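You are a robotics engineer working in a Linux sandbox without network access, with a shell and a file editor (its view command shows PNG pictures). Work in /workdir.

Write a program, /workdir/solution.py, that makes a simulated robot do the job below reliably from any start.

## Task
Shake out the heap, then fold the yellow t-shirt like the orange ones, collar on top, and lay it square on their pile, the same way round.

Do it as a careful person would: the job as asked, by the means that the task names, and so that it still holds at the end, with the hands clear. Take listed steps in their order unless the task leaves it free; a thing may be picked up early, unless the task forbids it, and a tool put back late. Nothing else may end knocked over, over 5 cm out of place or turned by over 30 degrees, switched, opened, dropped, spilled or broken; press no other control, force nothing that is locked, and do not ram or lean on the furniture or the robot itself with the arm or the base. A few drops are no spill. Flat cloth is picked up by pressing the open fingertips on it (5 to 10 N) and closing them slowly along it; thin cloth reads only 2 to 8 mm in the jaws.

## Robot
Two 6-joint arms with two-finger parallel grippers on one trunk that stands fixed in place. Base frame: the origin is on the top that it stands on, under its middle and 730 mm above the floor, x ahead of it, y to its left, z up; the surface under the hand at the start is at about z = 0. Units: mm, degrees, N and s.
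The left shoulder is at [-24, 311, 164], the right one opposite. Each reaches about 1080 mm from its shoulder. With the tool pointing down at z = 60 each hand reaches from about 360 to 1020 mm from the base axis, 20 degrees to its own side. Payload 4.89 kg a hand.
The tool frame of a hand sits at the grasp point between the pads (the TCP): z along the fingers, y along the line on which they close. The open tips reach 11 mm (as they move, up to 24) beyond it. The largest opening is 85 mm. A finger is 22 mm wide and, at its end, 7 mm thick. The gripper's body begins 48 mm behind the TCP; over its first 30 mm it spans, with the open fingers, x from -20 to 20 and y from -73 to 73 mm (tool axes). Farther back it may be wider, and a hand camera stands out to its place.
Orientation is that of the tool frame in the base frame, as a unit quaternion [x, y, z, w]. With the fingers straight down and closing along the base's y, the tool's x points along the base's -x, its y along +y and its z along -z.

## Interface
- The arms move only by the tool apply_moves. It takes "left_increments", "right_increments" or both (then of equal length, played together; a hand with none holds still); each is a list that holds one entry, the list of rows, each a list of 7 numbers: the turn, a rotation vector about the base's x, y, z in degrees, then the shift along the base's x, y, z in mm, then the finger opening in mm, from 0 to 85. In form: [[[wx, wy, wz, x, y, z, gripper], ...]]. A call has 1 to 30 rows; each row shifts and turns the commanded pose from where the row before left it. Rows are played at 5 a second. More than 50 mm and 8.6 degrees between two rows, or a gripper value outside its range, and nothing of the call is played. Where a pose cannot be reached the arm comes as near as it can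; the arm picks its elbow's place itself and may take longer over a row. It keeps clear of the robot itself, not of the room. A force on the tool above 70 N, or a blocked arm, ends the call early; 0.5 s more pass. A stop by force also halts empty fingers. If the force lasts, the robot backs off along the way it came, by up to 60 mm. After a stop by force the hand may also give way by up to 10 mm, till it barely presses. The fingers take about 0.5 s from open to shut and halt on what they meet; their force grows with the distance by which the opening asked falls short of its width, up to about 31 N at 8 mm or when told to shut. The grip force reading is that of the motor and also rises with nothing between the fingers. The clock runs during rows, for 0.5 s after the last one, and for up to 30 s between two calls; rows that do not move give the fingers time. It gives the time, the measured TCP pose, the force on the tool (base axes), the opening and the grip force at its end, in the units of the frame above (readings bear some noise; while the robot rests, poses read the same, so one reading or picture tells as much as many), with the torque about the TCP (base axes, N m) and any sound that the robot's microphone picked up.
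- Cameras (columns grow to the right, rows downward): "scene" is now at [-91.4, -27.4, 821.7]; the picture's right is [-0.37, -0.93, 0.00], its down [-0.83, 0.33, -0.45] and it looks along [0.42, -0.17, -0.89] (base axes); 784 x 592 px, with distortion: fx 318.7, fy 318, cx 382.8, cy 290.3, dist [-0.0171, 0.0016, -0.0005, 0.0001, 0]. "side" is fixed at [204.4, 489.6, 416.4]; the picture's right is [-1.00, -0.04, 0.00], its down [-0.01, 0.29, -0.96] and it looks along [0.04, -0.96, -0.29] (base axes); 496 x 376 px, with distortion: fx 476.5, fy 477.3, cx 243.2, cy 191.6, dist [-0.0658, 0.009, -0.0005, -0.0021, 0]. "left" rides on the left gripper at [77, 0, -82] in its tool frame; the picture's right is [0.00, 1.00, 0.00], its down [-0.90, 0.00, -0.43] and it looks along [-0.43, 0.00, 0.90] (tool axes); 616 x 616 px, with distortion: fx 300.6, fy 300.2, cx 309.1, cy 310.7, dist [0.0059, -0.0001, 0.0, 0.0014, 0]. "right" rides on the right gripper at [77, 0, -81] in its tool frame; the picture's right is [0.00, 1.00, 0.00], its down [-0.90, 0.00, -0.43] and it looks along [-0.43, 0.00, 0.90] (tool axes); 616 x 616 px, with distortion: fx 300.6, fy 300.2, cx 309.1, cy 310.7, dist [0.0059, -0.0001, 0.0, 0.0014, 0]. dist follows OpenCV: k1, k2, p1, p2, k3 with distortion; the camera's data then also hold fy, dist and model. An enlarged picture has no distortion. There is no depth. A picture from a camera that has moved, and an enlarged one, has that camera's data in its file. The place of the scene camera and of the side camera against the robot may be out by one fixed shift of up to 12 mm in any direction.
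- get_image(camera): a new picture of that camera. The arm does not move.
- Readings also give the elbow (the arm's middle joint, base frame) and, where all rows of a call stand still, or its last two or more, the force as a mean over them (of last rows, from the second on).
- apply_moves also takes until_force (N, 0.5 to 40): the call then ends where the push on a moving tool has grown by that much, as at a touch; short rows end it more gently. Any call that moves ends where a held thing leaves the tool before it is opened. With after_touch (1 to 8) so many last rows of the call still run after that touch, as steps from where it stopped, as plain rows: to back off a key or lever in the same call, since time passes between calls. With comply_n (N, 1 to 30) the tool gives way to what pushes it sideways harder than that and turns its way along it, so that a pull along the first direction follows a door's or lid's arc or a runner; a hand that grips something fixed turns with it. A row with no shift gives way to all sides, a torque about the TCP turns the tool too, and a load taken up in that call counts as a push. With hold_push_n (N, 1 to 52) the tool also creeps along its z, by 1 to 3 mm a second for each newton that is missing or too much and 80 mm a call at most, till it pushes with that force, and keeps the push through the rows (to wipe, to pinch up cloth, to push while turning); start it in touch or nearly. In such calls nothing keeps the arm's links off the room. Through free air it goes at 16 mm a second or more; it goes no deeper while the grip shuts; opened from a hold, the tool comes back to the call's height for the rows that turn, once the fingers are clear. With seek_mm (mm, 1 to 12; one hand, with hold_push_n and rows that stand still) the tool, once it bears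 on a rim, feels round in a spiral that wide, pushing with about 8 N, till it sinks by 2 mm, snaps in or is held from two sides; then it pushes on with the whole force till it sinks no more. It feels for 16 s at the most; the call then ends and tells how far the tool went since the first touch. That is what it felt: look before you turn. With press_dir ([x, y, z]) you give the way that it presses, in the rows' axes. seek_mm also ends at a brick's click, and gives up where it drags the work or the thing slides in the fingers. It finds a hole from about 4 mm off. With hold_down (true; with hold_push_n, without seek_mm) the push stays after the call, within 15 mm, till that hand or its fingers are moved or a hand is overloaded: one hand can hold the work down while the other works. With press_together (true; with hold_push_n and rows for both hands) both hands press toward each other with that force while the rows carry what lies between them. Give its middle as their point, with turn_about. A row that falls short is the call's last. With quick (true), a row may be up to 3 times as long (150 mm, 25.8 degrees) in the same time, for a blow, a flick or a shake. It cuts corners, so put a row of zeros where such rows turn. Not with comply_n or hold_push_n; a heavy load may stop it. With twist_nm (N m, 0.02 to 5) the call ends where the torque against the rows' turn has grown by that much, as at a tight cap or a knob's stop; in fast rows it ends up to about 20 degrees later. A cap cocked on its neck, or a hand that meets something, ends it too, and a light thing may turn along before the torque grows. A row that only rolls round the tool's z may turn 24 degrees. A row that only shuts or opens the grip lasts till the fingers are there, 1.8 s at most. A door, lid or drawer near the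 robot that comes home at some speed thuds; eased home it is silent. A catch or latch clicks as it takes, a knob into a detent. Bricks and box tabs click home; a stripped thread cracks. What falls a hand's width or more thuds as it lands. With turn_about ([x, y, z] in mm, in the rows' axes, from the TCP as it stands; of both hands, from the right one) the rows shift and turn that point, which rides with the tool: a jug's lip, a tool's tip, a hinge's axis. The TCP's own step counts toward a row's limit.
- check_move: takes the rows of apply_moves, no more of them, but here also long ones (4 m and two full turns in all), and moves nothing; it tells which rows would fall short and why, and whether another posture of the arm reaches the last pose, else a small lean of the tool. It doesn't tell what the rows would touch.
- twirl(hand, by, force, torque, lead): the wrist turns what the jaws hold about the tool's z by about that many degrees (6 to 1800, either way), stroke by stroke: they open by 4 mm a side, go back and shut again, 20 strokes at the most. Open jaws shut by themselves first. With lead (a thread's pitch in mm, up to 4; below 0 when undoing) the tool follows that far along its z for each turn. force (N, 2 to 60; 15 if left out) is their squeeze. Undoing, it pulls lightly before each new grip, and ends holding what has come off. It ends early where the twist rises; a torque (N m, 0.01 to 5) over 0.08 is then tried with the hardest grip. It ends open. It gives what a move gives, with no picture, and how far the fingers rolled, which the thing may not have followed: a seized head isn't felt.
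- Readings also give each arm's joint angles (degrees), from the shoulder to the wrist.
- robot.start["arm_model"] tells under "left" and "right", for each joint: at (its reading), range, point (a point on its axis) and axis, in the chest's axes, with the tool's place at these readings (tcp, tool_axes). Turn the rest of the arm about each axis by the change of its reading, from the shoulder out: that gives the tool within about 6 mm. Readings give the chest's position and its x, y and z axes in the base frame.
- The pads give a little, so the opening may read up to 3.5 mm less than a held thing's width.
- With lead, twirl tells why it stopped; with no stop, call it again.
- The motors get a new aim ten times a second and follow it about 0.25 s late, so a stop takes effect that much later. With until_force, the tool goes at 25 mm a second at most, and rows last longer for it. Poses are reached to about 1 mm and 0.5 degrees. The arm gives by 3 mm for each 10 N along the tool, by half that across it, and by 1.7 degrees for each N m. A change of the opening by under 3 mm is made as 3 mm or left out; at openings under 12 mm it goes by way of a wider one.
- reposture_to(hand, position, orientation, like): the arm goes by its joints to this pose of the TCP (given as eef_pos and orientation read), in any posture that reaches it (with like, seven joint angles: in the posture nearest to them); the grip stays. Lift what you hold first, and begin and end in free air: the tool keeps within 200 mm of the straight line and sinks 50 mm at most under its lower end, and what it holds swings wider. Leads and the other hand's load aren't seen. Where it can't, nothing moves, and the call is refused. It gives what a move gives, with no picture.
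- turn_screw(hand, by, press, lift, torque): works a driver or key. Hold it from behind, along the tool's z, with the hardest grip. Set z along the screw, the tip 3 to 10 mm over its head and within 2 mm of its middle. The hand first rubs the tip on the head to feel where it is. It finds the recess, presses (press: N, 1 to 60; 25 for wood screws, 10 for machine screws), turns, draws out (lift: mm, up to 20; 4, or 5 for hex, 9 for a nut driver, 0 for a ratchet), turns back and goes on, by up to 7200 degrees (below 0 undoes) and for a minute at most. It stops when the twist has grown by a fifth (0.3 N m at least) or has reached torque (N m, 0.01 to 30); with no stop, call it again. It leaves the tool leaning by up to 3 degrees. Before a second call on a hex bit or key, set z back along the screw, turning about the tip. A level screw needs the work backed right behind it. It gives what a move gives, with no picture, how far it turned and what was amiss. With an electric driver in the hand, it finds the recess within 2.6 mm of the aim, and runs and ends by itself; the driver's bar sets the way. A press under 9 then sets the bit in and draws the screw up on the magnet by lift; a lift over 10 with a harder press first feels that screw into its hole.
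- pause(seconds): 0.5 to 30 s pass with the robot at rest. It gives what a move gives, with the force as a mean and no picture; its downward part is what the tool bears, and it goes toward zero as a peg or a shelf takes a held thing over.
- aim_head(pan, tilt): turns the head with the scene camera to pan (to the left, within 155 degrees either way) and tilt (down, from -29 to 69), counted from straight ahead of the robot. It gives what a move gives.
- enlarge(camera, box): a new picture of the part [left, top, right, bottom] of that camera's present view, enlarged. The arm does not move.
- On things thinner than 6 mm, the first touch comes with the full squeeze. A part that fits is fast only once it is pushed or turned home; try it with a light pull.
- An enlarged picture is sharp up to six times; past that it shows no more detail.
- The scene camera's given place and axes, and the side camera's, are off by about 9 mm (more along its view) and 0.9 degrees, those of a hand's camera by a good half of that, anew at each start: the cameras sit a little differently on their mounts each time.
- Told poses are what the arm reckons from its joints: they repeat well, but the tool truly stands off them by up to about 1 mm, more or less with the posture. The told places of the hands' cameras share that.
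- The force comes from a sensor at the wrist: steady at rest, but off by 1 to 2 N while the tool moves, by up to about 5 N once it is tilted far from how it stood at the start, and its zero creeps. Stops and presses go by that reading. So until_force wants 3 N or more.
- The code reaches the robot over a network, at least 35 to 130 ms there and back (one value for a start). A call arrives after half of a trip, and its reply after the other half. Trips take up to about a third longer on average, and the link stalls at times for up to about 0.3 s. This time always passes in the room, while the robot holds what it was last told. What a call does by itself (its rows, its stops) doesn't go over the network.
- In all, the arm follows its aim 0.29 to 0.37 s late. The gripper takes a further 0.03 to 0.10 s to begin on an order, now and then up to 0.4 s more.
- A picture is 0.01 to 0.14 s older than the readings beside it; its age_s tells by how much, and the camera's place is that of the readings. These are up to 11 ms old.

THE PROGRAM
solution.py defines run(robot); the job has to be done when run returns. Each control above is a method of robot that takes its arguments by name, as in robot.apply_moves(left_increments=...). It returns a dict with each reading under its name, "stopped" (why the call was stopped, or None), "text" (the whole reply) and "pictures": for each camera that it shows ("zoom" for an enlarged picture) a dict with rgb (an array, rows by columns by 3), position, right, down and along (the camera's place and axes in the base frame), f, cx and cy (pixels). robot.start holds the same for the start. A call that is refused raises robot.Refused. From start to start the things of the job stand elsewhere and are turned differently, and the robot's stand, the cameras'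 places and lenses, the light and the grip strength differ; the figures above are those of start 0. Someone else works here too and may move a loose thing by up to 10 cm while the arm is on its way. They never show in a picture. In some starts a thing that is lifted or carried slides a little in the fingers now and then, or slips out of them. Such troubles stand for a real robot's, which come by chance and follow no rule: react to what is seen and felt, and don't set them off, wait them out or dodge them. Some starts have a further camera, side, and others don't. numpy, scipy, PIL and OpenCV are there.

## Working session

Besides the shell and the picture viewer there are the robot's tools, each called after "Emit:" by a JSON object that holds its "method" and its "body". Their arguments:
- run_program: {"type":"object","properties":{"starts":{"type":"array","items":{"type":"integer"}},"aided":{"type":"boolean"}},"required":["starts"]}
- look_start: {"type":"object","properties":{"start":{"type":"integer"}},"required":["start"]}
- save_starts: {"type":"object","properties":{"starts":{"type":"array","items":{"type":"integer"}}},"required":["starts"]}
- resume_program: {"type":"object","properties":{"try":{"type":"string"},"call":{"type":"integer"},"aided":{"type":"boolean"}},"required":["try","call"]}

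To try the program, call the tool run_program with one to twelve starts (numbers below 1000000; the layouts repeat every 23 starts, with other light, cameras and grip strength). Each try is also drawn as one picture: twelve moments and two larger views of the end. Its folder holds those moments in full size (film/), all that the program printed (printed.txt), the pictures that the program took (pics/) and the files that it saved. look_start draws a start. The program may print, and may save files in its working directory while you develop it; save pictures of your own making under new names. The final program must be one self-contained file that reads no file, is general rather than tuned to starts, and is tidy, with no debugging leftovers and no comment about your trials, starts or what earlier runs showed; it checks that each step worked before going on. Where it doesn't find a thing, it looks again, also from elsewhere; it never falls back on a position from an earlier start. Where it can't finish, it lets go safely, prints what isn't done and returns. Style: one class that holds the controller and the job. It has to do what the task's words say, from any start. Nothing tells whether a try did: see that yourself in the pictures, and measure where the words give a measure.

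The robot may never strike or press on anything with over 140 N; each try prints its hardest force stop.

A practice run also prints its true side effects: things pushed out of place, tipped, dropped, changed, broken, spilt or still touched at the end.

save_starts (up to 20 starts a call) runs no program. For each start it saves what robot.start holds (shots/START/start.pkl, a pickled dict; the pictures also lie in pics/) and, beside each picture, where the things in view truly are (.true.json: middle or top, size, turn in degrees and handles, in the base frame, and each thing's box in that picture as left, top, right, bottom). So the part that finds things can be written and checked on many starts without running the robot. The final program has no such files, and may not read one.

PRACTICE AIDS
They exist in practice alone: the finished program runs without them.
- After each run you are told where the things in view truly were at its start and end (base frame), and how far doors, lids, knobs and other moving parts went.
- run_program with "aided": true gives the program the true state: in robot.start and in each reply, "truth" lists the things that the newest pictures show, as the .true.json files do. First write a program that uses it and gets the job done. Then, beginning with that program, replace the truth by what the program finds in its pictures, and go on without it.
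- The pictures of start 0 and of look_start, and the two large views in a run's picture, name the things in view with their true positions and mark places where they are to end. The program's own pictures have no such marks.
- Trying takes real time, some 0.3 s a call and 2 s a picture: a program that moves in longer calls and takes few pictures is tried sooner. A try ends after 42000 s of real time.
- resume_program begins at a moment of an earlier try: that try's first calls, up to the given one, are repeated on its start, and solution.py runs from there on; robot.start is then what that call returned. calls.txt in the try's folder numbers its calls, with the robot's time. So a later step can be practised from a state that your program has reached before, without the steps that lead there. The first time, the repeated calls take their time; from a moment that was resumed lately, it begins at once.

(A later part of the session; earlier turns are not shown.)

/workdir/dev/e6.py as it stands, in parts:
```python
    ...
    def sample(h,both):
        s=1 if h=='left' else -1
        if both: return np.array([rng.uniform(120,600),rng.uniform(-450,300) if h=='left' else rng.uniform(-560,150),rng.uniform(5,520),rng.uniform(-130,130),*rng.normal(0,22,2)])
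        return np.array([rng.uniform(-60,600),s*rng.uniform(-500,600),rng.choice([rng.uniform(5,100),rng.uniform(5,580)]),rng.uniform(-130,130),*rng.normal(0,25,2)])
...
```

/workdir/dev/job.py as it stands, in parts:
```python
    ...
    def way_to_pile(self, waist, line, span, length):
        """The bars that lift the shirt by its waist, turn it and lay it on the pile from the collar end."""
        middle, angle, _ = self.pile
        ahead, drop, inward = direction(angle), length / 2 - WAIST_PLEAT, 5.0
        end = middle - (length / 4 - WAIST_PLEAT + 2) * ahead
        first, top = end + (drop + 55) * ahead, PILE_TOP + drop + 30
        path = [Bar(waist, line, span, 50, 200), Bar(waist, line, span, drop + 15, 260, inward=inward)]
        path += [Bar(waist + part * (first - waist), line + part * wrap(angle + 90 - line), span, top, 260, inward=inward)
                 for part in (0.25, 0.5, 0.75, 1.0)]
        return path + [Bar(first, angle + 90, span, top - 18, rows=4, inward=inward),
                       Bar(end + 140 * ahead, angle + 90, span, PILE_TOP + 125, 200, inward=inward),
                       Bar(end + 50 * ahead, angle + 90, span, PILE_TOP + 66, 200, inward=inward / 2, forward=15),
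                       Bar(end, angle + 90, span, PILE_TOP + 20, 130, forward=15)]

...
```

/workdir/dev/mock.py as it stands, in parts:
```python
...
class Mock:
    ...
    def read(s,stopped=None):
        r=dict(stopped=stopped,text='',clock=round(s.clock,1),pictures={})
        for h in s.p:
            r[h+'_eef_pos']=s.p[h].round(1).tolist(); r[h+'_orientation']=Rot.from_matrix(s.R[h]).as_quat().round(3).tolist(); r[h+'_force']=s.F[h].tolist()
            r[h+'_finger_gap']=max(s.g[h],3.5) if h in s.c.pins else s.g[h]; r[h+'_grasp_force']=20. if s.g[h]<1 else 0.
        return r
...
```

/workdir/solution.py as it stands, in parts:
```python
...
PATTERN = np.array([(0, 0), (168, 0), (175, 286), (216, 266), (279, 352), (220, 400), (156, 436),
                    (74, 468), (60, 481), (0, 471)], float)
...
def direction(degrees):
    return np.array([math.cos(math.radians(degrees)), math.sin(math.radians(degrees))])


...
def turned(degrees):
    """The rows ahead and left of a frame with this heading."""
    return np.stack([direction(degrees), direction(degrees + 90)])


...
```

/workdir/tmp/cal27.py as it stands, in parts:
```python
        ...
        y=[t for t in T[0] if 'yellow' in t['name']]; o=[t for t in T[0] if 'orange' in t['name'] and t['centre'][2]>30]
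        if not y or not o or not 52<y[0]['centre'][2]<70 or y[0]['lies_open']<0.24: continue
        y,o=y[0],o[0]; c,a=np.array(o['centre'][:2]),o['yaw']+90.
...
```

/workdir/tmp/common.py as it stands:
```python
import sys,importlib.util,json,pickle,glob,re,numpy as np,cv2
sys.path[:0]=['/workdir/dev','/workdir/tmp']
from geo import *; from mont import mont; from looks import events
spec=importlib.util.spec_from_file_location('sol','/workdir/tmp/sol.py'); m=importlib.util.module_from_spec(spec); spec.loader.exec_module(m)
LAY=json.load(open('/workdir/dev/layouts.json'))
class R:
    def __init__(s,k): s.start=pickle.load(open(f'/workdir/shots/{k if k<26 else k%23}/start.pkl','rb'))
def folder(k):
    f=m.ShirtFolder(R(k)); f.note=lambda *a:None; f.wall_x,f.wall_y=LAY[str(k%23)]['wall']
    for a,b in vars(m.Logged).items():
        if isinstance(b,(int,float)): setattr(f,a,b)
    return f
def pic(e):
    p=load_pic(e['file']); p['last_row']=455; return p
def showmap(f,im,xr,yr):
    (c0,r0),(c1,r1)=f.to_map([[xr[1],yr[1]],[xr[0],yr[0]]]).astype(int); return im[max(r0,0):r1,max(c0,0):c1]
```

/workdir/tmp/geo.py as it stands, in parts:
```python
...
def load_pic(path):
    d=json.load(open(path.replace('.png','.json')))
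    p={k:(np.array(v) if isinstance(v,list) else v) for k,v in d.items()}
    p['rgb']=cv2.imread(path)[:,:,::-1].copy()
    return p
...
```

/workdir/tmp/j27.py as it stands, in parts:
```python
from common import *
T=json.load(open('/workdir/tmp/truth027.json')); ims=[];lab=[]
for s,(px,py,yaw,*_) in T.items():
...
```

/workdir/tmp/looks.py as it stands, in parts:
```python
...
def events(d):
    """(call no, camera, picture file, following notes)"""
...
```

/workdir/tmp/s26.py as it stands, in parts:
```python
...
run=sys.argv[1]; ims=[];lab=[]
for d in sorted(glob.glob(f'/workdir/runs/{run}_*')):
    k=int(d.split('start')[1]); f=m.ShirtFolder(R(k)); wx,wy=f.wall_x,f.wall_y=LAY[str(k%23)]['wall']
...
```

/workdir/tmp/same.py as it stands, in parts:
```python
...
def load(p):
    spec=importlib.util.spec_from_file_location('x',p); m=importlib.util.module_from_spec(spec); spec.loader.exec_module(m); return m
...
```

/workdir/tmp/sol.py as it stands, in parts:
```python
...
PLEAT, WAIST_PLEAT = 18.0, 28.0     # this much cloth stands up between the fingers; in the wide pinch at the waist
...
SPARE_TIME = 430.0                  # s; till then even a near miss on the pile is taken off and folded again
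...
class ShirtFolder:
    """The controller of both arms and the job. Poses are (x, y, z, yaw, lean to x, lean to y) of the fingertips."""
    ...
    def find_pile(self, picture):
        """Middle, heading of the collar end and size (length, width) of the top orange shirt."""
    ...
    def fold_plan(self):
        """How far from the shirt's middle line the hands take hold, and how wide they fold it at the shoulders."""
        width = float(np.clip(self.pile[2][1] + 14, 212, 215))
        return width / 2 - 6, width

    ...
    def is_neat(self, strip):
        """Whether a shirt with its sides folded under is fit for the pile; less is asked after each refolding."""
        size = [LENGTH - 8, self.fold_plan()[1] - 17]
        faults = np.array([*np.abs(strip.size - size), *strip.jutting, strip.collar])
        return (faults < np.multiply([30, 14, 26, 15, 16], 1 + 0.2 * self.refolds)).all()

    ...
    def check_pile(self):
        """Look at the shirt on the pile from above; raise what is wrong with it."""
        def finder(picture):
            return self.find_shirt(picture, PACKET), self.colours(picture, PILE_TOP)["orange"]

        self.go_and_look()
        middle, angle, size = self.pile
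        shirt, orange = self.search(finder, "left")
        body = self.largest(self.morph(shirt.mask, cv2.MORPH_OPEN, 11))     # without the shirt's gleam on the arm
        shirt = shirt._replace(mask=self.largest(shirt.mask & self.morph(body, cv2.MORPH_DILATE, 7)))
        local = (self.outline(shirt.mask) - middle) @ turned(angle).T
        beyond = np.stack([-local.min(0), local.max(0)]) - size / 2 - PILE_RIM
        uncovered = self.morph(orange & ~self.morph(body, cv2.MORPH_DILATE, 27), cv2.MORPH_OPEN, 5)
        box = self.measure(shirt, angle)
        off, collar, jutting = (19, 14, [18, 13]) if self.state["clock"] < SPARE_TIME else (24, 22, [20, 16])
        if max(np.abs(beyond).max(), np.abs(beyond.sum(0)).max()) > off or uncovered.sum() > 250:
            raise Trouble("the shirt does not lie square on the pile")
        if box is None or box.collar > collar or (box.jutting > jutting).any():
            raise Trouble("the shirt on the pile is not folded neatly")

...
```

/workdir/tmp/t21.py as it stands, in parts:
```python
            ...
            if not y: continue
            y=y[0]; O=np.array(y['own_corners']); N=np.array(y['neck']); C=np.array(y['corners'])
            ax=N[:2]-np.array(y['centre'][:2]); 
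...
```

```bash
cd /workdir/tmp; cat > hem27.py <<'E'
from common import *
T=json.load(open('/workdir/tmp/truth027.json'))
H={"93172":[314,293,314,159],"195941":[178,243,165,130],"114867":[337,216,358,105],"128631":[297,234,327,128],"125715":[317,291,325,196],"205126":[335,226,325,139],
"200508":[336,242,331,87],"126346":[310,214,317,120],"138404":[255,269,246,183],"166321":[315,246,328,151],"112917":[337,167,354,74],"137234":[311,226,329,89]}
A=[]
for s,(px,py,yaw,mx,my,nx,ny) in T.items():
    fr=lambda x,y:(np.array([x,y])-[px,py])@m.turned(yaw+90.).T
    h=[fr(*H[s][:2]),fr(*H[s][2:])]; n=fr(nx,ny); A+= [h[0][0]-n[0],h[1][0]-n[0]]
    print(s,'hem',np.round(h).astype(int).tolist(),'neck',np.round(n))
print('027 hem-neck',np.mean(A).round(1),np.std(A).round(1),np.min(A).round(),np.max(A).round())
for run in('024','025'):
    A=[]
    for d in sorted(glob.glob(f'/workdir/runs/{run}_*')):
        seen=None
        for e in events(d):
            Tt=[json.loads(x.strip()[6:]) for x in e['notes'] if x.strip().startswith('truth')]
            if not Tt: continue
            y=[t for t in Tt[0] if 'yellow' in t['name']]; o=[t for t in Tt[0] if 'orange' in t['name'] and t['centre'][2]>30]
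            if not y or not o or not 52<y[0]['centre'][2]<70 or y[0]['lies_open']<0.24: continue
            y,o=y[0],o[0]; u=m.direction(o['yaw']+90.); v=[(np.array(c[:2])-y['neck'][:2])@u for c in y['own_corners'][:2]]
            if seen is None or np.abs(np.subtract(v,seen)).max()>3: A+=v; seen=v
    print(run,'hem-neck',np.mean(A).round(1),np.std(A).round(1),np.min(A).round(),np.max(A).round(),len(A)//2)
# ideal fold: how far the tips stand beyond the bulk of the cloth, by where the hem ends
im=np.zeros((500,600),np.uint8); cv2.fillPoly(im,[np.int32(np.vstack([m.PATTERN,m.PATTERN[::-1]*[-1,1]])+[300,0])],1); v,u=np.nonzero(im)
for hem in(-20,-12,-4,4,10):
    v0=(471+hem)/2; a=np.abs(v-v0); print('hem-neck',hem,'length',a.max().round(),'tips beyond 99/98/95 %',(a.max()-np.percentile(a,[99,98,95])).round())
E
python3 hem27.py; grep -n "waist, (length" ../runs/025_start70/solution.py ../runs/024_start47/solution.py ../dev/final_026.py; sed -n 1048,1090p ../solution.py
```

```text
93172 hem [[112, 97], [91, -36]] neck [116.  14.]
195941 hem [[102, 48], [91, -65]] neck [104. -11.]
114867 hem [[105, 60], [111, -53]] neck [111.  -0.]
128631 hem [[83, 37], [107, -71]] neck [112.   0.]
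125715 hem [[105, 77], [106, -18]] neck [113.   5.]
205126 hem [[101, 71], [87, -16]] neck [104.   0.]
200508 hem [[93, 69], [105, -86]] neck [112.  10.]
126346 hem [[105, 40], [107, -55]] neck [117.   3.]
138404 hem [[113, 50], [98, -35]] neck [115.  10.]
166321 hem [[83, 36], [102, -58]] neck [122.  17.]
112917 hem [[93, 39], [110, -54]] neck [111.  -3.]
137234 hem [[87, 50], [103, -87]] neck [114.  -1.]
027 hem-neck -12.6 9.9 -39.0 -0.0
024 hem-neck -7.3 7.8 -26.0 8.0 15
025 hem-neck -5.8 7.9 -24.0 7.0 10
hem-neck -20 length 256.0 tips beyond 99/98/95 % [17. 26. 37.]
hem-neck -12 length 252.0 tips beyond 99/98/95 % [17. 23. 33.]
hem-neck -4 length 248.0 tips beyond 99/98/95 % [15. 18. 28.]
hem-neck 4 length 244.0 tips beyond 99/98/95 % [ 9. 13. 23.]
hem-neck 10 length 240.0 tips beyond 99/98/95 % [ 4.  8. 19.]
../runs/025_start70/solution.py:1082:        waist, (length, width) = strip.middle + 3 * direction(strip.angle), strip.size
../runs/024_start47/solution.py:1078:        waist, (length, width) = strip.middle + 3 * direction(strip.angle), strip.size
../dev/final_026.py:1079:        waist, (length, width) = strip.middle + 3 * direction(strip.angle), strip.size
    def way_to_pile(self, waist, line, span, length):
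        """The bars that lift the shirt by its waist, turn it and lay it on the pile from the collar end."""
        middle, angle, _ = self.pile
        ahead, drop, inward = direction(angle), length / 2 - WAIST_PLEAT, INWARD
        end = middle - (length / 4 - WAIST_PLEAT + 5) * ahead
        first, top = end + (drop + 55) * ahead, PILE_TOP + drop + 30
        path = [Bar(waist, line, span, 50, 200), Bar(waist, line, span, drop + 15, 260, inward=inward)]
        turn = wrap(angle + 90 - line)
        path += [Bar(waist + part * (first - waist), line + part * turn, span, top, 260, inward=inward)
                 for part in (0.25, 0.5, 0.75, 1.0)]
        return path + [Bar(first, angle + 90, span, top - 18, rows=4, inward=inward),
                       Bar(end + 140 * ahead, angle + 90, span, PILE_TOP + 125, 200, inward=inward),
                       Bar(end + 50 * ahead, angle + 90, span, PILE_TOP + 66, 200, inward=inward / 2, forward=15),
                       Bar(end, angle + 90, span, PILE_TOP + 20, 130, forward=15)]

    def waist_grasps(self, path):
        """Grasps square to the shirt at the first bar, tilted so that the arms have room all the way as they are."""
        path = [path[0]._replace(z=5)] + path
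        line, tilts, poses = path[0].line, np.arange(-15, 31, 5), {}
        for hand in HANDS:      # the cameras point away from each other
            poses[hand] = np.array([self.follow(hand, path, line, line - 90 - 90 * SIDE[hand], tilt) for tilt in tilts])
        left, right = np.broadcast_arrays(poses["left"][:, None], poses["right"])
        costs, gaps = np.stack([self.crowding("left", left, right), self.crowding("right", right, left)], 1)
        costs = costs.sum(0) @ ([3.0] + [0.1 if bar.forward else 1.0 for bar in path[1:]])
        costs += 0.5 * np.add.outer(tilts ** 2, tilts ** 2) + 1e5 * (gaps[..., 0].min(0) < -2)
        picks = np.unravel_index(costs.argmin(), costs.shape)
        return {h: Grasp(poses[h][pick, 0, :2], [poses[h][pick, 0, 3]], tilts=[tilts[pick]])
                for h, pick in zip(HANDS, picks)}

    def stack(self, strip):
        """Lift the shirt by its waist, so that it hangs in two halves, and lay it on the pile, collar up."""
        self.search(self.keep_pile, "left", "right")
        waist, (length, width) = strip.middle - direction(strip.angle), strip.size
        span = max(width - 2 * WAIST_INSET, 100.0)
        grasps = self.waist_grasps(self.way_to_pile(waist, strip.angle + 90, span, length))
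        self.pinch(grasps, 3.0, 2 * WAIST_PLEAT + 4, push=9.0)
        self.stage = LOOSE
        waist, line, span = self.hand_line()
        path, tilts = self.way_to_pile(waist, line, span + 3, length), {h: grasps[h].tilts[0] for h in HANDS}
        self.carry(path[:-3], tilts)
        self.carry(path[-3:], tilts)
        self.stage = PACKET
        self.pat()
```

View /workdir/tmp/m1.png

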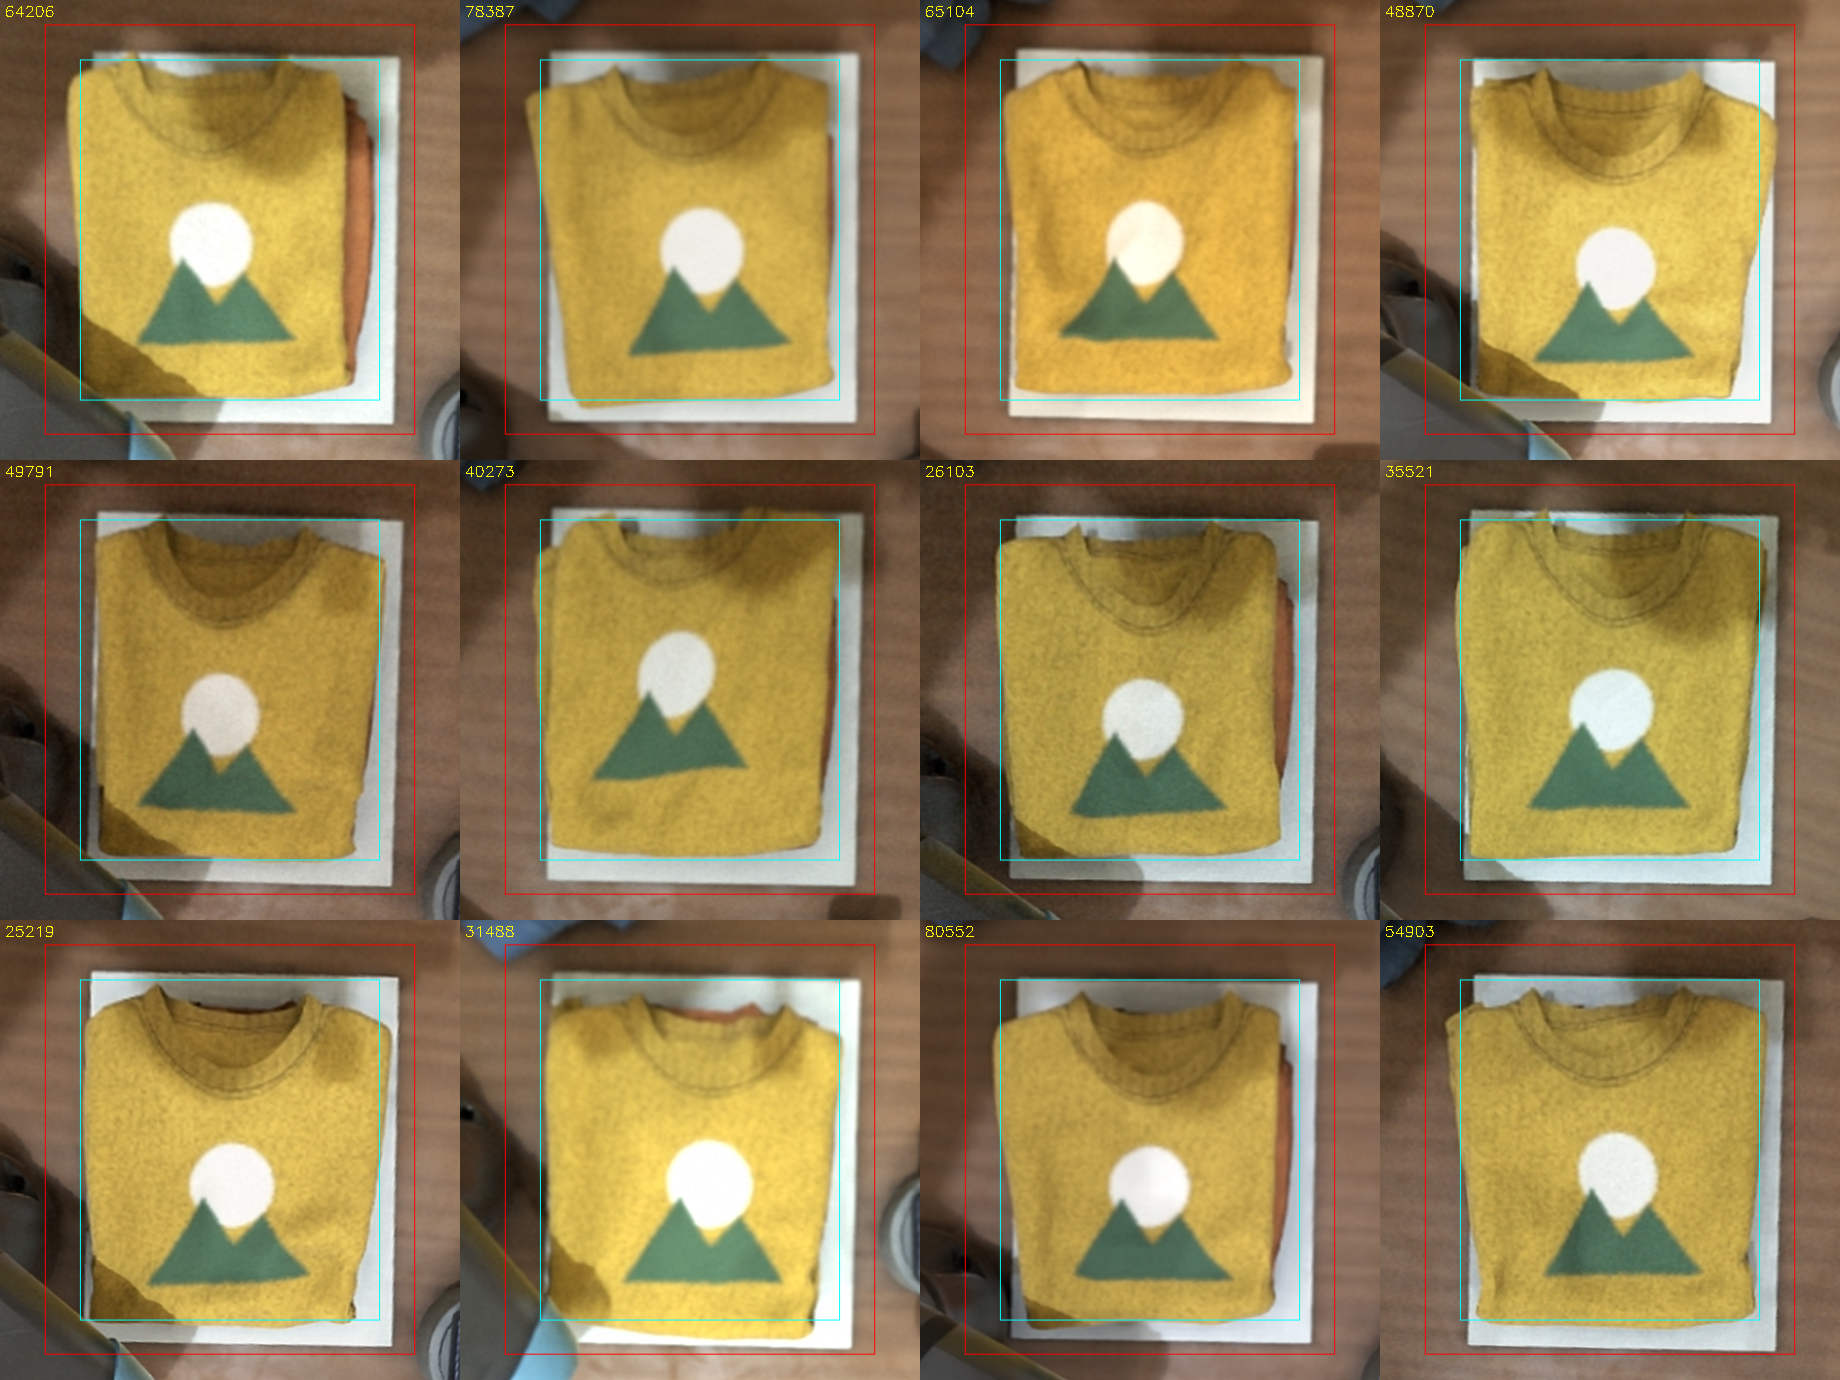

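```bash
cd /workdir; grep -n "def collar_tip" -A22 solution.py; grep -n "PILE_RIM\|PACKET\b" solution.py; grep -n "def side_hold" -A42 solution.py; grep -n "def fold_sides" -A32 solution.py; ls dev | tr '\n' ' '; ls tmp | grep -i dry
```

```text
941:    def collar_tip(self, shirt, axes, side):
942-        """The collar's tip on one side of a shirt that lies face up; None if no edge is near its place."""
943-        edge = self.outline(shirt.mask)
944-        near = edge[np.linalg.norm(edge - shirt.sun - [side * COLLAR, LENGTH - SUN] @ axes, axis=1) < 45]
945-        return near[(near @ ([0.15 * side, 1] @ axes)).argmax()] if len(near) else None
946-
947-    def fold_grasps(self, shirt, match, side):
948-        """Grasps at the hem and the shoulder on a side's fold line and how sure they are, if it lies open, face up."""
949-        if shirt.sun is None:
950-            return None
951-        line = self.fold_plan()[0]
952-        (corner, local), fit = self.refit(match, np.array([side * HEM, 0.0]), (20 * side, -5), (180 * side, 130))
953-        middle_line = shirt.sun - corner + side * HEM * local[0]
954-        _, axes = self.frame(shirt.sun, heading(middle_line))
955-        tip = self.collar_tip(shirt, axes, side)
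956-        if tip is None or (tip - shirt.sun) @ axes[1] < LENGTH - SUN - 26:      # the collar is tucked under
957-            return None
958-        shoulder = self.edge_point(shirt.mask, tip + [side * (line - COLLAR), -22] @ axes, axes[1])
959-        hem = self.edge_point(shirt.mask, corner - side * (HEM - line) * local[0], -local[1])
960-        if shoulder is None or hem is None or fit < 0.55 or abs(np.linalg.norm(middle_line) - SUN) > 28:
961-            return None
962-        outside = shirt.sun + np.array([[side * 146, 62], [side * 161, 0]]) @ axes
963-        if axes[1] @ local[1] < 0.97 or abs(axes[0, 0]) < 0.85 or not self.is_cloth(shirt.mask, outside).all():
51:PILE_RIM = 10.0                     # the pile's rounded edges reach this far beyond the box that is fitted
53:LOOSE, STRIP, PACKET = 4.0, 9.0, PILE_TOP + 13      # the stages of the shirt, by the height of its outline
1089:        self.stage = PACKET
1098:            lean, low = pose[4:6], PACKET + 2 + 14 * math.sin(math.radians(np.linalg.norm(pose[4:6])))
1100:                routes[hand] += [stop(place, PACKET + 45, grip=14, wish=lean), stop(z=low, wish=lean, speed=150),
1101:                                 stop(wish=lean), stop(z=PACKET + 45, wish=lean)]
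1108:            return self.find_shirt(picture, PACKET), self.colours(picture, PILE_TOP)["orange"]
1116:        beyond = np.stack([-local.min(0), local.max(0)]) - size / 2 - PILE_RIM
981:    def side_hold(self, shirt, match):
982-        """The best hold of one side of the shirt that the arms can take, if any."""
983-        best, most = None, 0.0
984-        for side, on_line in itertools.product((-1, 1), (True, False)):
985-            found = self.fold_grasps(shirt, match, side) if on_line else self.side_grasps(shirt.mask, match, side)
986-            if not found:
987-                continue
988-            hem, top, sure = found
989-            turn = wrap(90 - heading(hem.place - top.place))
990-            if abs(turn) > 145 or self.over_pile(hem.place) or self.over_pile(top.place):
991-                continue
992-            grasps = {"left": hem._replace(turn=turn), "right": top._replace(turn=turn)}
993-            merit = sure - self.pinch_poses(grasps, 0.0)[1] / 6000
994-            if merit > most:
995-                outward = side * direction(heading(match["frame"][1][0]) + turn)
996-                best, most = Hold(grasps, on_line, 1 if outward[0] > 0 else -1), merit
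997-        return best
998-
999-    def fold_sides(self, way):
1000-        """Fold both sides under in one sweep.
1001-
1002-        Held along one fold line, that side hangs behind the body. Lay down the other sleeve,
1003-        turn back and lay the body over it.
1004-        """
1005-        y, (line, width) = self.work_y(), self.fold_plan()
1006-        crease = self.wall_x - np.clip(self.wall_x - 420, 80, 115) - (width if way > 0 else 0)
1007-        flap = REACH + line - width
1008-        span = self.hang(np.array([crease + way * (flap + 15), y]), REACH + line - PLEAT + 25)
1009-        routes = {}
1010-        for hand, body in (("left", width - TAPER - PLEAT), ("right", width - PLEAT)):
1011-            path = [(flap + 5, body + flap + 12, 200, 1), (-10, body, 200, 1), (-10, body, 200, 2),
1012-                    (50, body - 35, 200, 1), (body - 43, 62, 200, 1), (body - 2, 14, 150, 1)]
1013-            routes[hand] = [stop((crease + way * ahead, y + SIDE[hand] * span / 2), z, speed=speed, rows=rows)
1014-                            for ahead, z, speed, rows in path]
1015-        self.stage = STRIP
1016-        self.move(**routes)
1017-        self.check_hold(*HANDS)
1018-
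1019-    def measure(self, shirt, guess):
1020-        """The box round a folded shirt whose collar end points about this way; None unless the collar is on top."""
1021-        if shirt.sun is None:
1022-            return None
1023-        middle, angle, size = self.fit_box(shirt.mask, guess)
999:    def fold_sides(self, way):
1000-        """Fold both sides under in one sweep.
1001-
1002-        Held along one fold line, that side hangs behind the body. Lay down the other sleeve,
1003-        turn back and lay the body over it.
1004-        """
1005-        y, (line, width) = self.work_y(), self.fold_plan()
1006-        crease = self.wall_x - np.clip(self.wall_x - 420, 80, 115) - (width if way > 0 else 0)
1007-        flap = REACH + line - width
1008-        span = self.hang(np.array([crease + way * (flap + 15), y]), REACH + line - PLEAT + 25)
1009-        routes = {}
1010-        for hand, body in (("left", width - TAPER - PLEAT), ("right", width - PLEAT)):
1011-            path = [(flap + 5, body + flap + 12, 200, 1), (-10, body, 200, 1), (-10, body, 200, 2),
1012-                    (50, body - 35, 200, 1), (body - 43, 62, 200, 1), (body - 2, 14, 150, 1)]
1013-            routes[hand] = [stop((crease + way * ahead, y + SIDE[hand] * span / 2), z, speed=speed, rows=rows)
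1014-                            for ahead, z, speed, rows in path]
1015-        self.stage = STRIP
1016-        self.move(**routes)
1017-        self.check_hold(*HANDS)
1018-
1019-    def measure(self, shirt, guess):
1020-        """The box round a folded shirt whose collar end points about this way; None unless the collar is on top."""
1021-        if shirt.sun is None:
1022-            return None
1023-        middle, angle, size = self.fit_box(shirt.mask, guess)
1024-        axes = self.frame(middle, angle)[1]
1025-        tips = [self.collar_tip(shirt, axes, side) for side in (-1, 1)]
1026-        if any(tip is None for tip in tips):
1027-            return None
1028-        jutting = np.abs((self.outline(shirt.mask) - middle) @ turned(angle).T).max(0) - size / 2
1029-        return Box(middle, angle, size, jutting, abs((np.mean(tips, 0) - middle) @ axes[0]))
1030-
1031-    def is_neat(self, strip):
__pycache__ build.py ctl.py ctl_014.py ctl_017.py ctl_018.py ctl_019.py ctl_020.py e1.py e10.py e11.py e12.py e2.py e3.py e4.py e5.py e6.py e7.py e8.py e9.py final.py final_022.py final_024.py final_025.py final_026.py final_027.py head.py head_019.py head_020.py ids.py job.py job_010.py job_014.py job_017.py job_018.py job_019.py job_020.py job_old.py layouts.json lib0.py log.py m.sh match.py match_014.py match_020.py mock.py runmock.py survey.py survey_019.py survey_020.py w1.py w2.py w3.py 
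```

```bash
cd /workdir; python3 - <<'E'
s=open('dev/final_027.py').read()
def rep(a,b):
    global s
    assert s.count(a)==1,a
    s=s.replace(a,b)
rep("PILE_RIM = 10.0  ","PILE_RIM = 9.0   ")
rep("np.clip(self.pile[2][1] + 14, 212, 215)","np.clip(self.pile[2][1] + 10, 208, 211)")
rep("self.fold_plan()[1] - 17]","self.fold_plan()[1] - 15]")
rep("strip.middle - direction(strip.angle), strip.size","strip.middle + 5 * direction(strip.angle), strip.size")
rep("(length / 4 - WAIST_PLEAT + 5) * ahead","(length / 4 - WAIST_PLEAT + 2) * ahead")
rep("""        off, collar, jutting = (19, 14, [18, 13]) if self.state["clock"] < SPARE_TIME else (24, 22, [20, 16])
        if max(np.abs(beyond).max(), np.abs(beyond.sum(0)).max()) > off or uncovered.sum() > 250:
""","""        early = self.state["clock"] < SPARE_TIME
        edge, extent, collar, jutting = (19, 17, 16, [16, 13]) if early else (23, 21, 22, [17, 15])
        if np.abs(beyond).max() > edge or np.abs(beyond.sum(0)).max() > extent or uncovered.sum() > 250:
""")
open('dev/final_028.py','w').write(s)
E
cp dev/final_028.py dev/final.py; cp dev/final_028.py solution.py; diff dev/final_027.py solution.py; python3 -m pyflakes solution.py 2>&1 | head; awk 'length>120' solution.py | wc -l; cat dev/m.sh; sed -n 1,40p dev/runmock.py; cat tmp/sol.py | tail -20
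```

```text
51c51
< PILE_RIM = 10.0                     # the pile's rounded edges reach this far beyond the box that is fitted
---
> PILE_RIM = 9.0                      # the pile's rounded edges reach this far beyond the box that is fitted
919c919
<         width = float(np.clip(self.pile[2][1] + 14, 212, 215))
---
>         width = float(np.clip(self.pile[2][1] + 10, 208, 211))
1033c1033
<         size = [LENGTH - 8, self.fold_plan()[1] - 17]
---
>         size = [LENGTH - 8, self.fold_plan()[1] - 15]
1052c1052
<         end = middle - (length / 4 - WAIST_PLEAT + 5) * ahead
---
>         end = middle - (length / 4 - WAIST_PLEAT + 2) * ahead
1080c1080
<         waist, (length, width) = strip.middle - direction(strip.angle), strip.size
---
>         waist, (length, width) = strip.middle + 5 * direction(strip.angle), strip.size
1119,1120c1119,1121
<         off, collar, jutting = (19, 14, [18, 13]) if self.state["clock"] < SPARE_TIME else (24, 22, [20, 16])
<         if max(np.abs(beyond).max(), np.abs(beyond.sum(0)).max()) > off or uncovered.sum() > 250:
---
>         early = self.state["clock"] < SPARE_TIME
>         edge, extent, collar, jutting = (19, 17, 16, [16, 13]) if early else (23, 21, 22, [17, 15])
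>         if np.abs(beyond).max() > edge or np.abs(beyond.sum(0)).max() > extent or uncovered.sum() > 250:
python3.13: No module named pyflakes
0
#!/bin/bash
# usage: m.sh EXP starts...
cd /workdir; e=$1; shift
python3 dev/build.py tmp/sol.py head ctl survey match job log ids $e && echo "$@" | tr ' ' '\n' | OMP_NUM_THREADS=1 OPENBLAS_NUM_THREADS=1 xargs -P2 -I{} python3 dev/runmock.py tmp/sol.py {}
import sys,os,importlib.util,time
sys.path[:0]=['/workdir/dev','/workdir/tmp']
from mock import Mock
spec=importlib.util.spec_from_file_location('sol',sys.argv[1]); m=importlib.util.module_from_spec(spec); spec.loader.exec_module(m)
for a in sys.argv[2:]:
    s,_,seed=a.partition(':'); out=f'/workdir/tmp/mock{s}'; r=Mock(int(s),out,seed=int(seed or 0)); os.chdir(out)
    if os.path.exists('log.txt'): os.remove('log.txt')
    t=time.time(); print(a,end=' '); m.run(r); print('   real',round(time.time()-t),'clock',round(r.clock))
                self.setbacks += 1
                if stacked and self.state["clock"] > REDO_TIME:
                    break
                print(f"Going on from a fresh look: {trouble}.")
                with contextlib.suppress(Trouble):
                    self.set_down()
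        return undone

    def run(self):
        """Do the job; if it is not done in the end, let go, take the hands clear and say so."""
        undone = self.work()
        if undone:
            if self.pile:
                with contextlib.suppress(Trouble):
                    self.go_and_look()
            print(f"Not done: the yellow t-shirt does not lie neatly folded on the pile ({undone}).")


def run(robot):
    ShirtFolder(robot).run()
```

```bash
cd /workdir; cp solution.py tmp/sol.py; echo 0 4 | tr ' ' '\n' | OMP_NUM_THREADS=1 OPENBLAS_NUM_THREADS=1 timeout 500 xargs -P2 -I{} python3 dev/runmock.py tmp/sol.py {} 2>&1 | tail -12 | cut -c1-200
cd tmp; python3 - <<'E'
# the new check_pile on recorded end pictures
from common import *
for run,s in (('027','93172'),('027','114867'),('027','126346'),('027','200508'),('026','65104'),('026','25219')):
    px,py,*_=json.load(open(f'truth{run}.json'))[s]; k=int(s); f=m.ShirtFolder(R(k)); f.wall_x,f.wall_y=LAY[str(k%23)]['wall']
    P=[dict(load_pic(x),last_row=455) for x in sorted(glob.glob(f'/workdir/runs/{run}_start{s}/pics/*_left.png'))]
    f.pile=f.find_pile(P[-2]); f.go_and_look=lambda:None; f.search=lambda finder,*h:finder(P[-1])
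    try: f.check_pile(); print(s,'accepted')
    except m.Trouble as t: print(s,t)
import random; random.seed(28); print(random.sample(range(210000,999999),12))
E
```

```text
4 Going on from a fresh look: the shirt stays tangled.
Not done: the yellow t-shirt does not lie neatly folded on the pile (the shirt stays tangled).
   real 74 clock 816
0 Not done: the yellow t-shirt does not lie neatly folded on the pile (the time has run out).
   real 80 clock 862
93172 accepted
114867 the shirt does not lie square on the pile
126346 accepted
200508 accepted
65104 accepted
25219 accepted
[328444, 988414, 347208, 782161, 836273, 956682, 396694, 447404, 348932, 878922, 696642, 647851]
```

```bash
cd /workdir; cmp solution.py dev/final_028.py && python3 -c "print([s%23 for s in (328444,988414,347208,782161,836273,956682,396694,447404,348932,878922,696642,647851)])"
```

```text
[4, 12, 0, 0, 16, 20, 13, 8, 22, 0, 18, 10]
```

Emit:
{"method": "run_program", "body": {"starts": [328444,988414,347208,782161,836273,956682,396694,447404,348932,878922,696642,647851], "aided": false}}

```text
start 328444: the program ran to its end; ended at 845 s after 314 calls; force stops 0; side effects: none; picture: runs/028_start328444/film.png
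truly, at the start (base frame, mm): yellow t-shirt middle [113.0, -169.0, 35.0], its own corners (two of the hem, then the upper outer ends) [[109.0, -250.0, 2.0], [90.0, -174.0, 1.0], [211.0, -152.0, 1.0], [40.0, -230.0, 3.0]], the middle of its top edge [166.0, -78.0, 2.0], 17% lying open; blue shorts middle [352.0, 283.0, 33.0], its own corners (two of the hem, then the upper outer ends) [[404.0, 274.0, 1.0], [399.0, 391.0, 1.0], [291.0, 406.0, 3.0], [264.0, 256.0, 3.0]], the middle of its top edge [335.0, 361.0, 1.0], 18% lying open
truly, at the end (base frame, mm): yellow t-shirt middle [374.0, -213.0, 7.0], its own corners (two of the hem, then the upper outer ends) [[450.0, 75.0, 2.0], [218.0, -153.0, 20.0], [399.0, -421.0, 24.0], [225.0, -103.0, 11.0]], the middle of its top edge [307.0, -369.0, 2.0], 48% lying open; folded orange t-shirt middle [75.0, 197.0, 37.0], turned -91.0 degrees; folded orange t-shirt middle [73.0, 187.0, 16.0], turned -94.0 degrees
Going on from a fresh look: the shirt does not lie square on the pile.
Not done: the yellow t-shirt does not lie neatly folded on the pile (the shirt does not lie square on the pile).

start 988414: the program ran to its end; ended at 652 s after 241 calls; force stops 0; side effects: none; picture: runs/028_start988414/film.png
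truly, at the start (base frame, mm): yellow t-shirt middle [283.0, -137.0, 35.0], its own corners (two of the hem, then the upper outer ends) [[288.0, -56.0, 2.0], [306.0, -132.0, 1.0], [185.0, -153.0, 1.0], [356.0, -76.0, 3.0]], the middle of its top edge [230.0, -228.0, 2.0], 17% lying open; folded orange t-shirt middle [237.0, 152.0, 37.0], turned -88.0 degrees; folded orange t-shirt middle [235.0, 144.0, 16.0], turned -91.0 degrees; laundry board middle [236.0, 145.0, 3.0], turned -89.0 degrees; blue shorts middle [502.0, 333.0, 33.0], its own corners (two of the hem, then the upper outer ends) [[554.0, 324.0, 1.0], [549.0, 441.0, 1.0], [441.0, 456.0, 3.0], [414.0, 306.0, 3.0]], the middle of its top edge [485.0, 411.0, 1.0], 18% lying open
truly, at the end (base frame, mm): yellow t-shirt middle [235.0, 151.0, 61.0], its own corners (two of the hem, then the upper outer ends) [[365.0, 218.0, 51.0], [350.0, 139.0, 58.0], [266.0, 167.0, 60.0], [282.0, 105.0, 69.0]], the middle of its top edge [353.0, 157.0, 58.0], 27% lying open; folded orange t-shirt middle [237.0, 152.0, 37.0], turned -88.0 degrees; folded orange t-shirt middle [235.0, 145.0, 16.0], turned -91.0 degrees
Going on from a fresh look: the shirt on the pile is not folded neatly.

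start 347208: the program ran to its end; ended at 222 s after 87 calls; force stops 0; side effects: none; picture: runs/028_start347208/film.png
truly, at the start (base frame, mm): yellow t-shirt middle [283.0, -137.0, 35.0], its own corners (two of the hem, then the upper outer ends) [[288.0, -56.0, 2.0], [306.0, -132.0, 1.0], [185.0, -153.0, 1.0], [356.0, -76.0, 3.0]], the middle of its top edge [230.0, -228.0, 2.0], 17% lying open; folded orange t-shirt middle [248.0, 127.0, 37.0], turned -88.0 degrees
truly, at the end (base frame, mm): yellow t-shirt middle [243.0, 130.0, 61.0], its own corners (two of the hem, then the upper outer ends) [[349.0, 152.0, 61.0], [374.0, 89.0, 55.0], [282.0, 119.0, 53.0], [295.0, 83.0, 71.0]], the middle of its top edge [364.0, 140.0, 60.0], 26% lying open; folded orange t-shirt middle [248.0, 127.0, 37.0], turned -88.0 degrees; folded orange t-shirt middle [246.0, 119.0, 16.0], turned -90.0 degrees

start 782161: the program ran to its end; ended at 689 s after 270 calls; force stops 0; side effects: none; picture: runs/028_start782161/film.png
truly, at the start (base frame, mm): yellow t-shirt middle [283.0, -137.0, 35.0], its own corners (two of the hem, then the upper outer ends) [[288.0, -56.0, 2.0], [306.0, -132.0, 1.0], [185.0, -153.0, 1.0], [356.0, -76.0, 3.0]], the middle of its top edge [230.0, -228.0, 2.0], 17% lying open; blue shorts middle [502.0, 333.0, 33.0], its own corners (two of the hem, then the upper outer ends) [[554.0, 324.0, 1.0], [549.0, 441.0, 1.0], [441.0, 456.0, 3.0], [414.0, 306.0, 3.0]], the middle of its top edge [485.0, 411.0, 1.0], 18% lying open; folded orange t-shirt middle [248.0, 127.0, 37.0], turned -88.0 degrees
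truly, at the end (base frame, mm): yellow t-shirt middle [240.0, 131.0, 61.0], its own corners (two of the hem, then the upper outer ends) [[363.0, 197.0, 62.0], [365.0, 112.0, 56.0], [290.0, 128.0, 52.0], [262.0, 82.0, 70.0]], the middle of its top edge [355.0, 151.0, 54.0], 26% lying open; folded orange t-shirt middle [248.0, 127.0, 37.0], turned -88.0 degrees; folded orange t-shirt middle [246.0, 119.0, 16.0], turned -90.0 degrees
Going on from a fresh look: a move ended early: out of reach.

start 836273: the program ran to its end; ended at 163 s after 68 calls; force stops 0; side effects: none; picture: runs/028_start836273/film.png
truly, at the start (base frame, mm): yellow t-shirt middle [283.0, -137.0, 35.0], its own corners (two of the hem, then the upper outer ends) [[288.0, -56.0, 2.0], [306.0, -132.0, 1.0], [185.0, -153.0, 1.0], [356.0, -76.0, 3.0]], the middle of its top edge [230.0, -228.0, 2.0], 17% lying open; folded orange t-shirt middle [225.0, 174.0, 37.0], turned -89.0 degrees; folded orange t-shirt middle [222.0, 166.0, 16.0], turned -92.0 degrees; laundry board middle [224.0, 167.0, 3.0], turned -91.0 degrees; blue shorts middle [502.0, 333.0, 33.0], its own corners (two of the hem, then the upper outer ends) [[554.0, 324.0, 1.0], [549.0, 441.0, 1.0], [441.0, 456.0, 3.0], [414.0, 306.0, 3.0]], the middle of its top edge [485.0, 411.0, 1.0], 18% lying open
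truly, at the end (base frame, mm): yellow t-shirt middle [218.0, 173.0, 60.0], its own corners (two of the hem, then the upper outer ends) [[322.0, 210.0, 57.0], [347.0, 122.0, 60.0], [264.0, 159.0, 53.0], [276.0, 146.0, 67.0]], the middle of its top edge [335.0, 172.0, 59.0], 28% lying open; folded orange t-shirt middle [225.0, 174.0, 37.0], turned -89.0 degrees; folded orange t-shirt middle [222.0, 166.0, 16.0], turned -92.0 degrees

start 956682: the program ran to its end; ended at 182 s after 68 calls; force stops 0; side effects: none; picture: runs/028_start956682/film.png
truly, at the start (base frame, mm): yellow t-shirt middle [263.0, -119.0, 35.0], its own corners (two of the hem, then the upper outer ends) [[259.0, -200.0, 2.0], [240.0, -124.0, 1.0], [361.0, -102.0, 1.0], [190.0, -180.0, 3.0]], the middle of its top edge [316.0, -28.0, 2.0], 17% lying open; folded orange t-shirt middle [218.0, 207.0, 37.0], turned -86.0 degrees; folded orange t-shirt middle [219.0, 201.0, 16.0], turned -89.0 degrees; laundry board middle [217.0, 200.0, 3.0], turned -87.0 degrees
truly, at the end (base frame, mm): yellow t-shirt middle [208.0, 198.0, 60.0], its own corners (two of the hem, then the upper outer ends) [[312.0, 296.0, 56.0], [305.0, 177.0, 58.0], [274.0, 203.0, 63.0], [269.0, 195.0, 65.0]], the middle of its top edge [339.0, 210.0, 65.0], 29% lying open; folded orange t-shirt middle [216.0, 207.0, 37.0], turned -86.0 degrees; folded orange t-shirt middle [217.0, 201.0, 16.0], turned -89.0 degrees

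start 396694: the program ran to its end; ended at 147 s after 62 calls; force stops 0; side effects: none; picture: runs/028_start396694/film.png
truly, at the start (base frame, mm): yellow t-shirt middle [233.0, -87.0, 35.0], its own corners (two of the hem, then the upper outer ends) [[238.0, -6.0, 2.0], [256.0, -82.0, 1.0], [135.0, -104.0, 1.0], [306.0, -26.0, 3.0]], the middle of its top edge [180.0, -178.0, 2.0], 17% lying open; blue shorts middle [452.0, 383.0, 33.0], its own corners (two of the hem, then the upper outer ends) [[504.0, 374.0, 1.0], [499.0, 491.0, 1.0], [391.0, 506.0, 3.0], [364.0, 356.0, 3.0]], the middle of its top edge [435.0, 461.0, 1.0], 18% lying open; folded orange t-shirt middle [147.0, 211.0, 37.0], turned -86.0 degrees; folded orange t-shirt middle [148.0, 206.0, 16.0], turned -88.0 degrees; laundry board middle [147.0, 204.0, 3.0], turned -87.0 degrees
truly, at the end (base frame, mm): yellow t-shirt middle [137.0, 214.0, 63.0], its own corners (two of the hem, then the upper outer ends) [[263.0, 257.0, 60.0], [245.0, 222.0, 68.0], [182.0, 224.0, 65.0], [187.0, 178.0, 77.0]], the middle of its top edge [254.0, 216.0, 72.0], 25% lying open; folded orange t-shirt middle [147.0, 211.0, 37.0], turned -86.0 degrees; folded orange t-shirt middle [148.0, 206.0, 16.0], turned -88.0 degrees

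start 447404: the program ran to its end; ended at 200 s after 76 calls; force stops 0; side effects: none; picture: runs/028_start447404/film.png
truly, at the start (base frame, mm): yellow t-shirt middle [263.0, -119.0, 35.0], its own corners (two of the hem, then the upper outer ends) [[259.0, -200.0, 2.0], [240.0, -124.0, 1.0], [361.0, -102.0, 1.0], [190.0, -180.0, 3.0]], the middle of its top edge [316.0, -28.0, 2.0], 17% lying open; folded orange t-shirt middle [230.0, 216.0, 37.0], turned -94.0 degrees; folded orange t-shirt middle [227.0, 204.0, 16.0], turned -97.0 degrees
truly, at the end (base frame, mm): yellow t-shirt middle [223.0, 223.0, 60.0], its own corners (two of the hem, then the upper outer ends) [[340.0, 234.0, 60.0], [348.0, 159.0, 61.0], [249.0, 283.0, 64.0], [253.0, 181.0, 64.0]], the middle of its top edge [343.0, 212.0, 59.0], 26% lying open; folded orange t-shirt middle [230.0, 216.0, 37.0], turned -94.0 degrees; folded orange t-shirt middle [227.0, 204.0, 16.0], turned -97.0 degrees

start 348932: the program ran to its end; ended at 281 s after 107 calls; force stops 0; side effects: none; picture: runs/028_start348932/film.png
truly, at the start (base frame, mm): yellow t-shirt middle [283.0, -87.0, 35.0], its own corners (two of the hem, then the upper outer ends) [[288.0, -6.0, 2.0], [306.0, -82.0, 1.0], [185.0, -103.0, 1.0], [356.0, -26.0, 3.0]], the middle of its top edge [230.0, -178.0, 2.0], 17% lying open
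truly, at the end (base frame, mm): yellow t-shirt middle [213.0, 175.0, 60.0], its own corners (two of the hem, then the upper outer ends) [[322.0, 214.0, 59.0], [332.0, 122.0, 60.0], [245.0, 231.0, 62.0], [265.0, 180.0, 53.0]], the middle of its top edge [336.0, 180.0, 59.0], 27% lying open; folded orange t-shirt middle [219.0, 180.0, 37.0], turned -81.0 degrees; folded orange t-shirt middle [222.0, 178.0, 16.0], turned -83.0 degrees

start 878922: the program ran to its end; ended at 377 s after 146 calls; force stops 0; side effects: none; picture: runs/028_start878922/film.png
truly, at the start (base frame, mm): yellow t-shirt middle [283.0, -137.0, 35.0], its own corners (two of the hem, then the upper outer ends) [[288.0, -56.0, 2.0], [306.0, -132.0, 1.0], [185.0, -153.0, 1.0], [356.0, -76.0, 3.0]], the middle of its top edge [230.0, -228.0, 2.0], 17% lying open; folded orange t-shirt middle [248.0, 127.0, 37.0], turned -88.0 degrees; folded orange t-shirt middle [246.0, 119.0, 16.0], turned -90.0 degrees; laundry board middle [247.0, 120.0, 3.0], turned -89.0 degrees
truly, at the end (base frame, mm): yellow t-shirt middle [240.0, 130.0, 60.0], its own corners (two of the hem, then the upper outer ends) [[353.0, 176.0, 51.0], [370.0, 52.0, 57.0], [285.0, 153.0, 65.0], [276.0, 128.0, 57.0]], the middle of its top edge [367.0, 128.0, 58.0], 29% lying open; folded orange t-shirt middle [251.0, 126.0, 37.0], turned -88.0 degrees; folded orange t-shirt middle [250.0, 119.0, 16.0], turned -90.0 degrees
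Going on from a fresh look: the shirt does not lie square on the pile.

start 696642: the program ran to its end; ended at 421 s after 160 calls; force stops 0; side effects: none; picture: runs/028_start696642/film.png
truly, at the start (base frame, mm): yellow t-shirt middle [213.0, -169.0, 35.0], its own corners (two of the hem, then the upper outer ends) [[209.0, -250.0, 2.0], [190.0, -174.0, 1.0], [311.0, -152.0, 1.0], [140.0, -230.0, 3.0]], the middle of its top edge [266.0, -78.0, 2.0], 17% lying open; blue shorts middle [452.0, 283.0, 33.0], its own corners (two of the hem, then the upper outer ends) [[504.0, 274.0, 1.0], [499.0, 391.0, 1.0], [391.0, 406.0, 3.0], [364.0, 256.0, 3.0]], the middle of its top edge [435.0, 361.0, 1.0], 18% lying open
truly, at the end (base frame, mm): yellow t-shirt middle [133.0, 211.0, 60.0], its own corners (two of the hem, then the upper outer ends) [[255.0, 264.0, 54.0], [243.0, 173.0, 59.0], [166.0, 225.0, 59.0], [168.0, 152.0, 71.0]], the middle of its top edge [257.0, 209.0, 55.0], 27% lying open; folded orange t-shirt middle [136.0, 211.0, 37.0], turned -93.0 degrees; folded orange t-shirt middle [133.0, 199.0, 16.0], turned -96.0 degrees
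Going on from a fresh look: the shirt does not lie square on the pile.

start 647851: the program ran to its end; ended at 180 s after 68 calls; force stops 0; side effects: none; picture: runs/028_start647851/film.png
truly, at the start (base frame, mm): yellow t-shirt middle [283.0, -137.0, 35.0], its own corners (two of the hem, then the upper outer ends) [[288.0, -56.0, 2.0], [306.0, -132.0, 1.0], [185.0, -153.0, 1.0], [356.0, -76.0, 3.0]], the middle of its top edge [230.0, -228.0, 2.0], 17% lying open
truly, at the end (base frame, mm): yellow t-shirt middle [239.0, 131.0, 60.0], its own corners (two of the hem, then the upper outer ends) [[355.0, 172.0, 61.0], [362.0, 25.0, 49.0], [263.0, 193.0, 71.0], [295.0, 162.0, 59.0]], the middle of its top edge [359.0, 133.0, 59.0], 28% lying open; folded orange t-shirt middle [244.0, 128.0, 37.0], turned -90.0 degrees; folded orange t-shirt middle [242.0, 119.0, 16.0], turned -93.0 degrees
```

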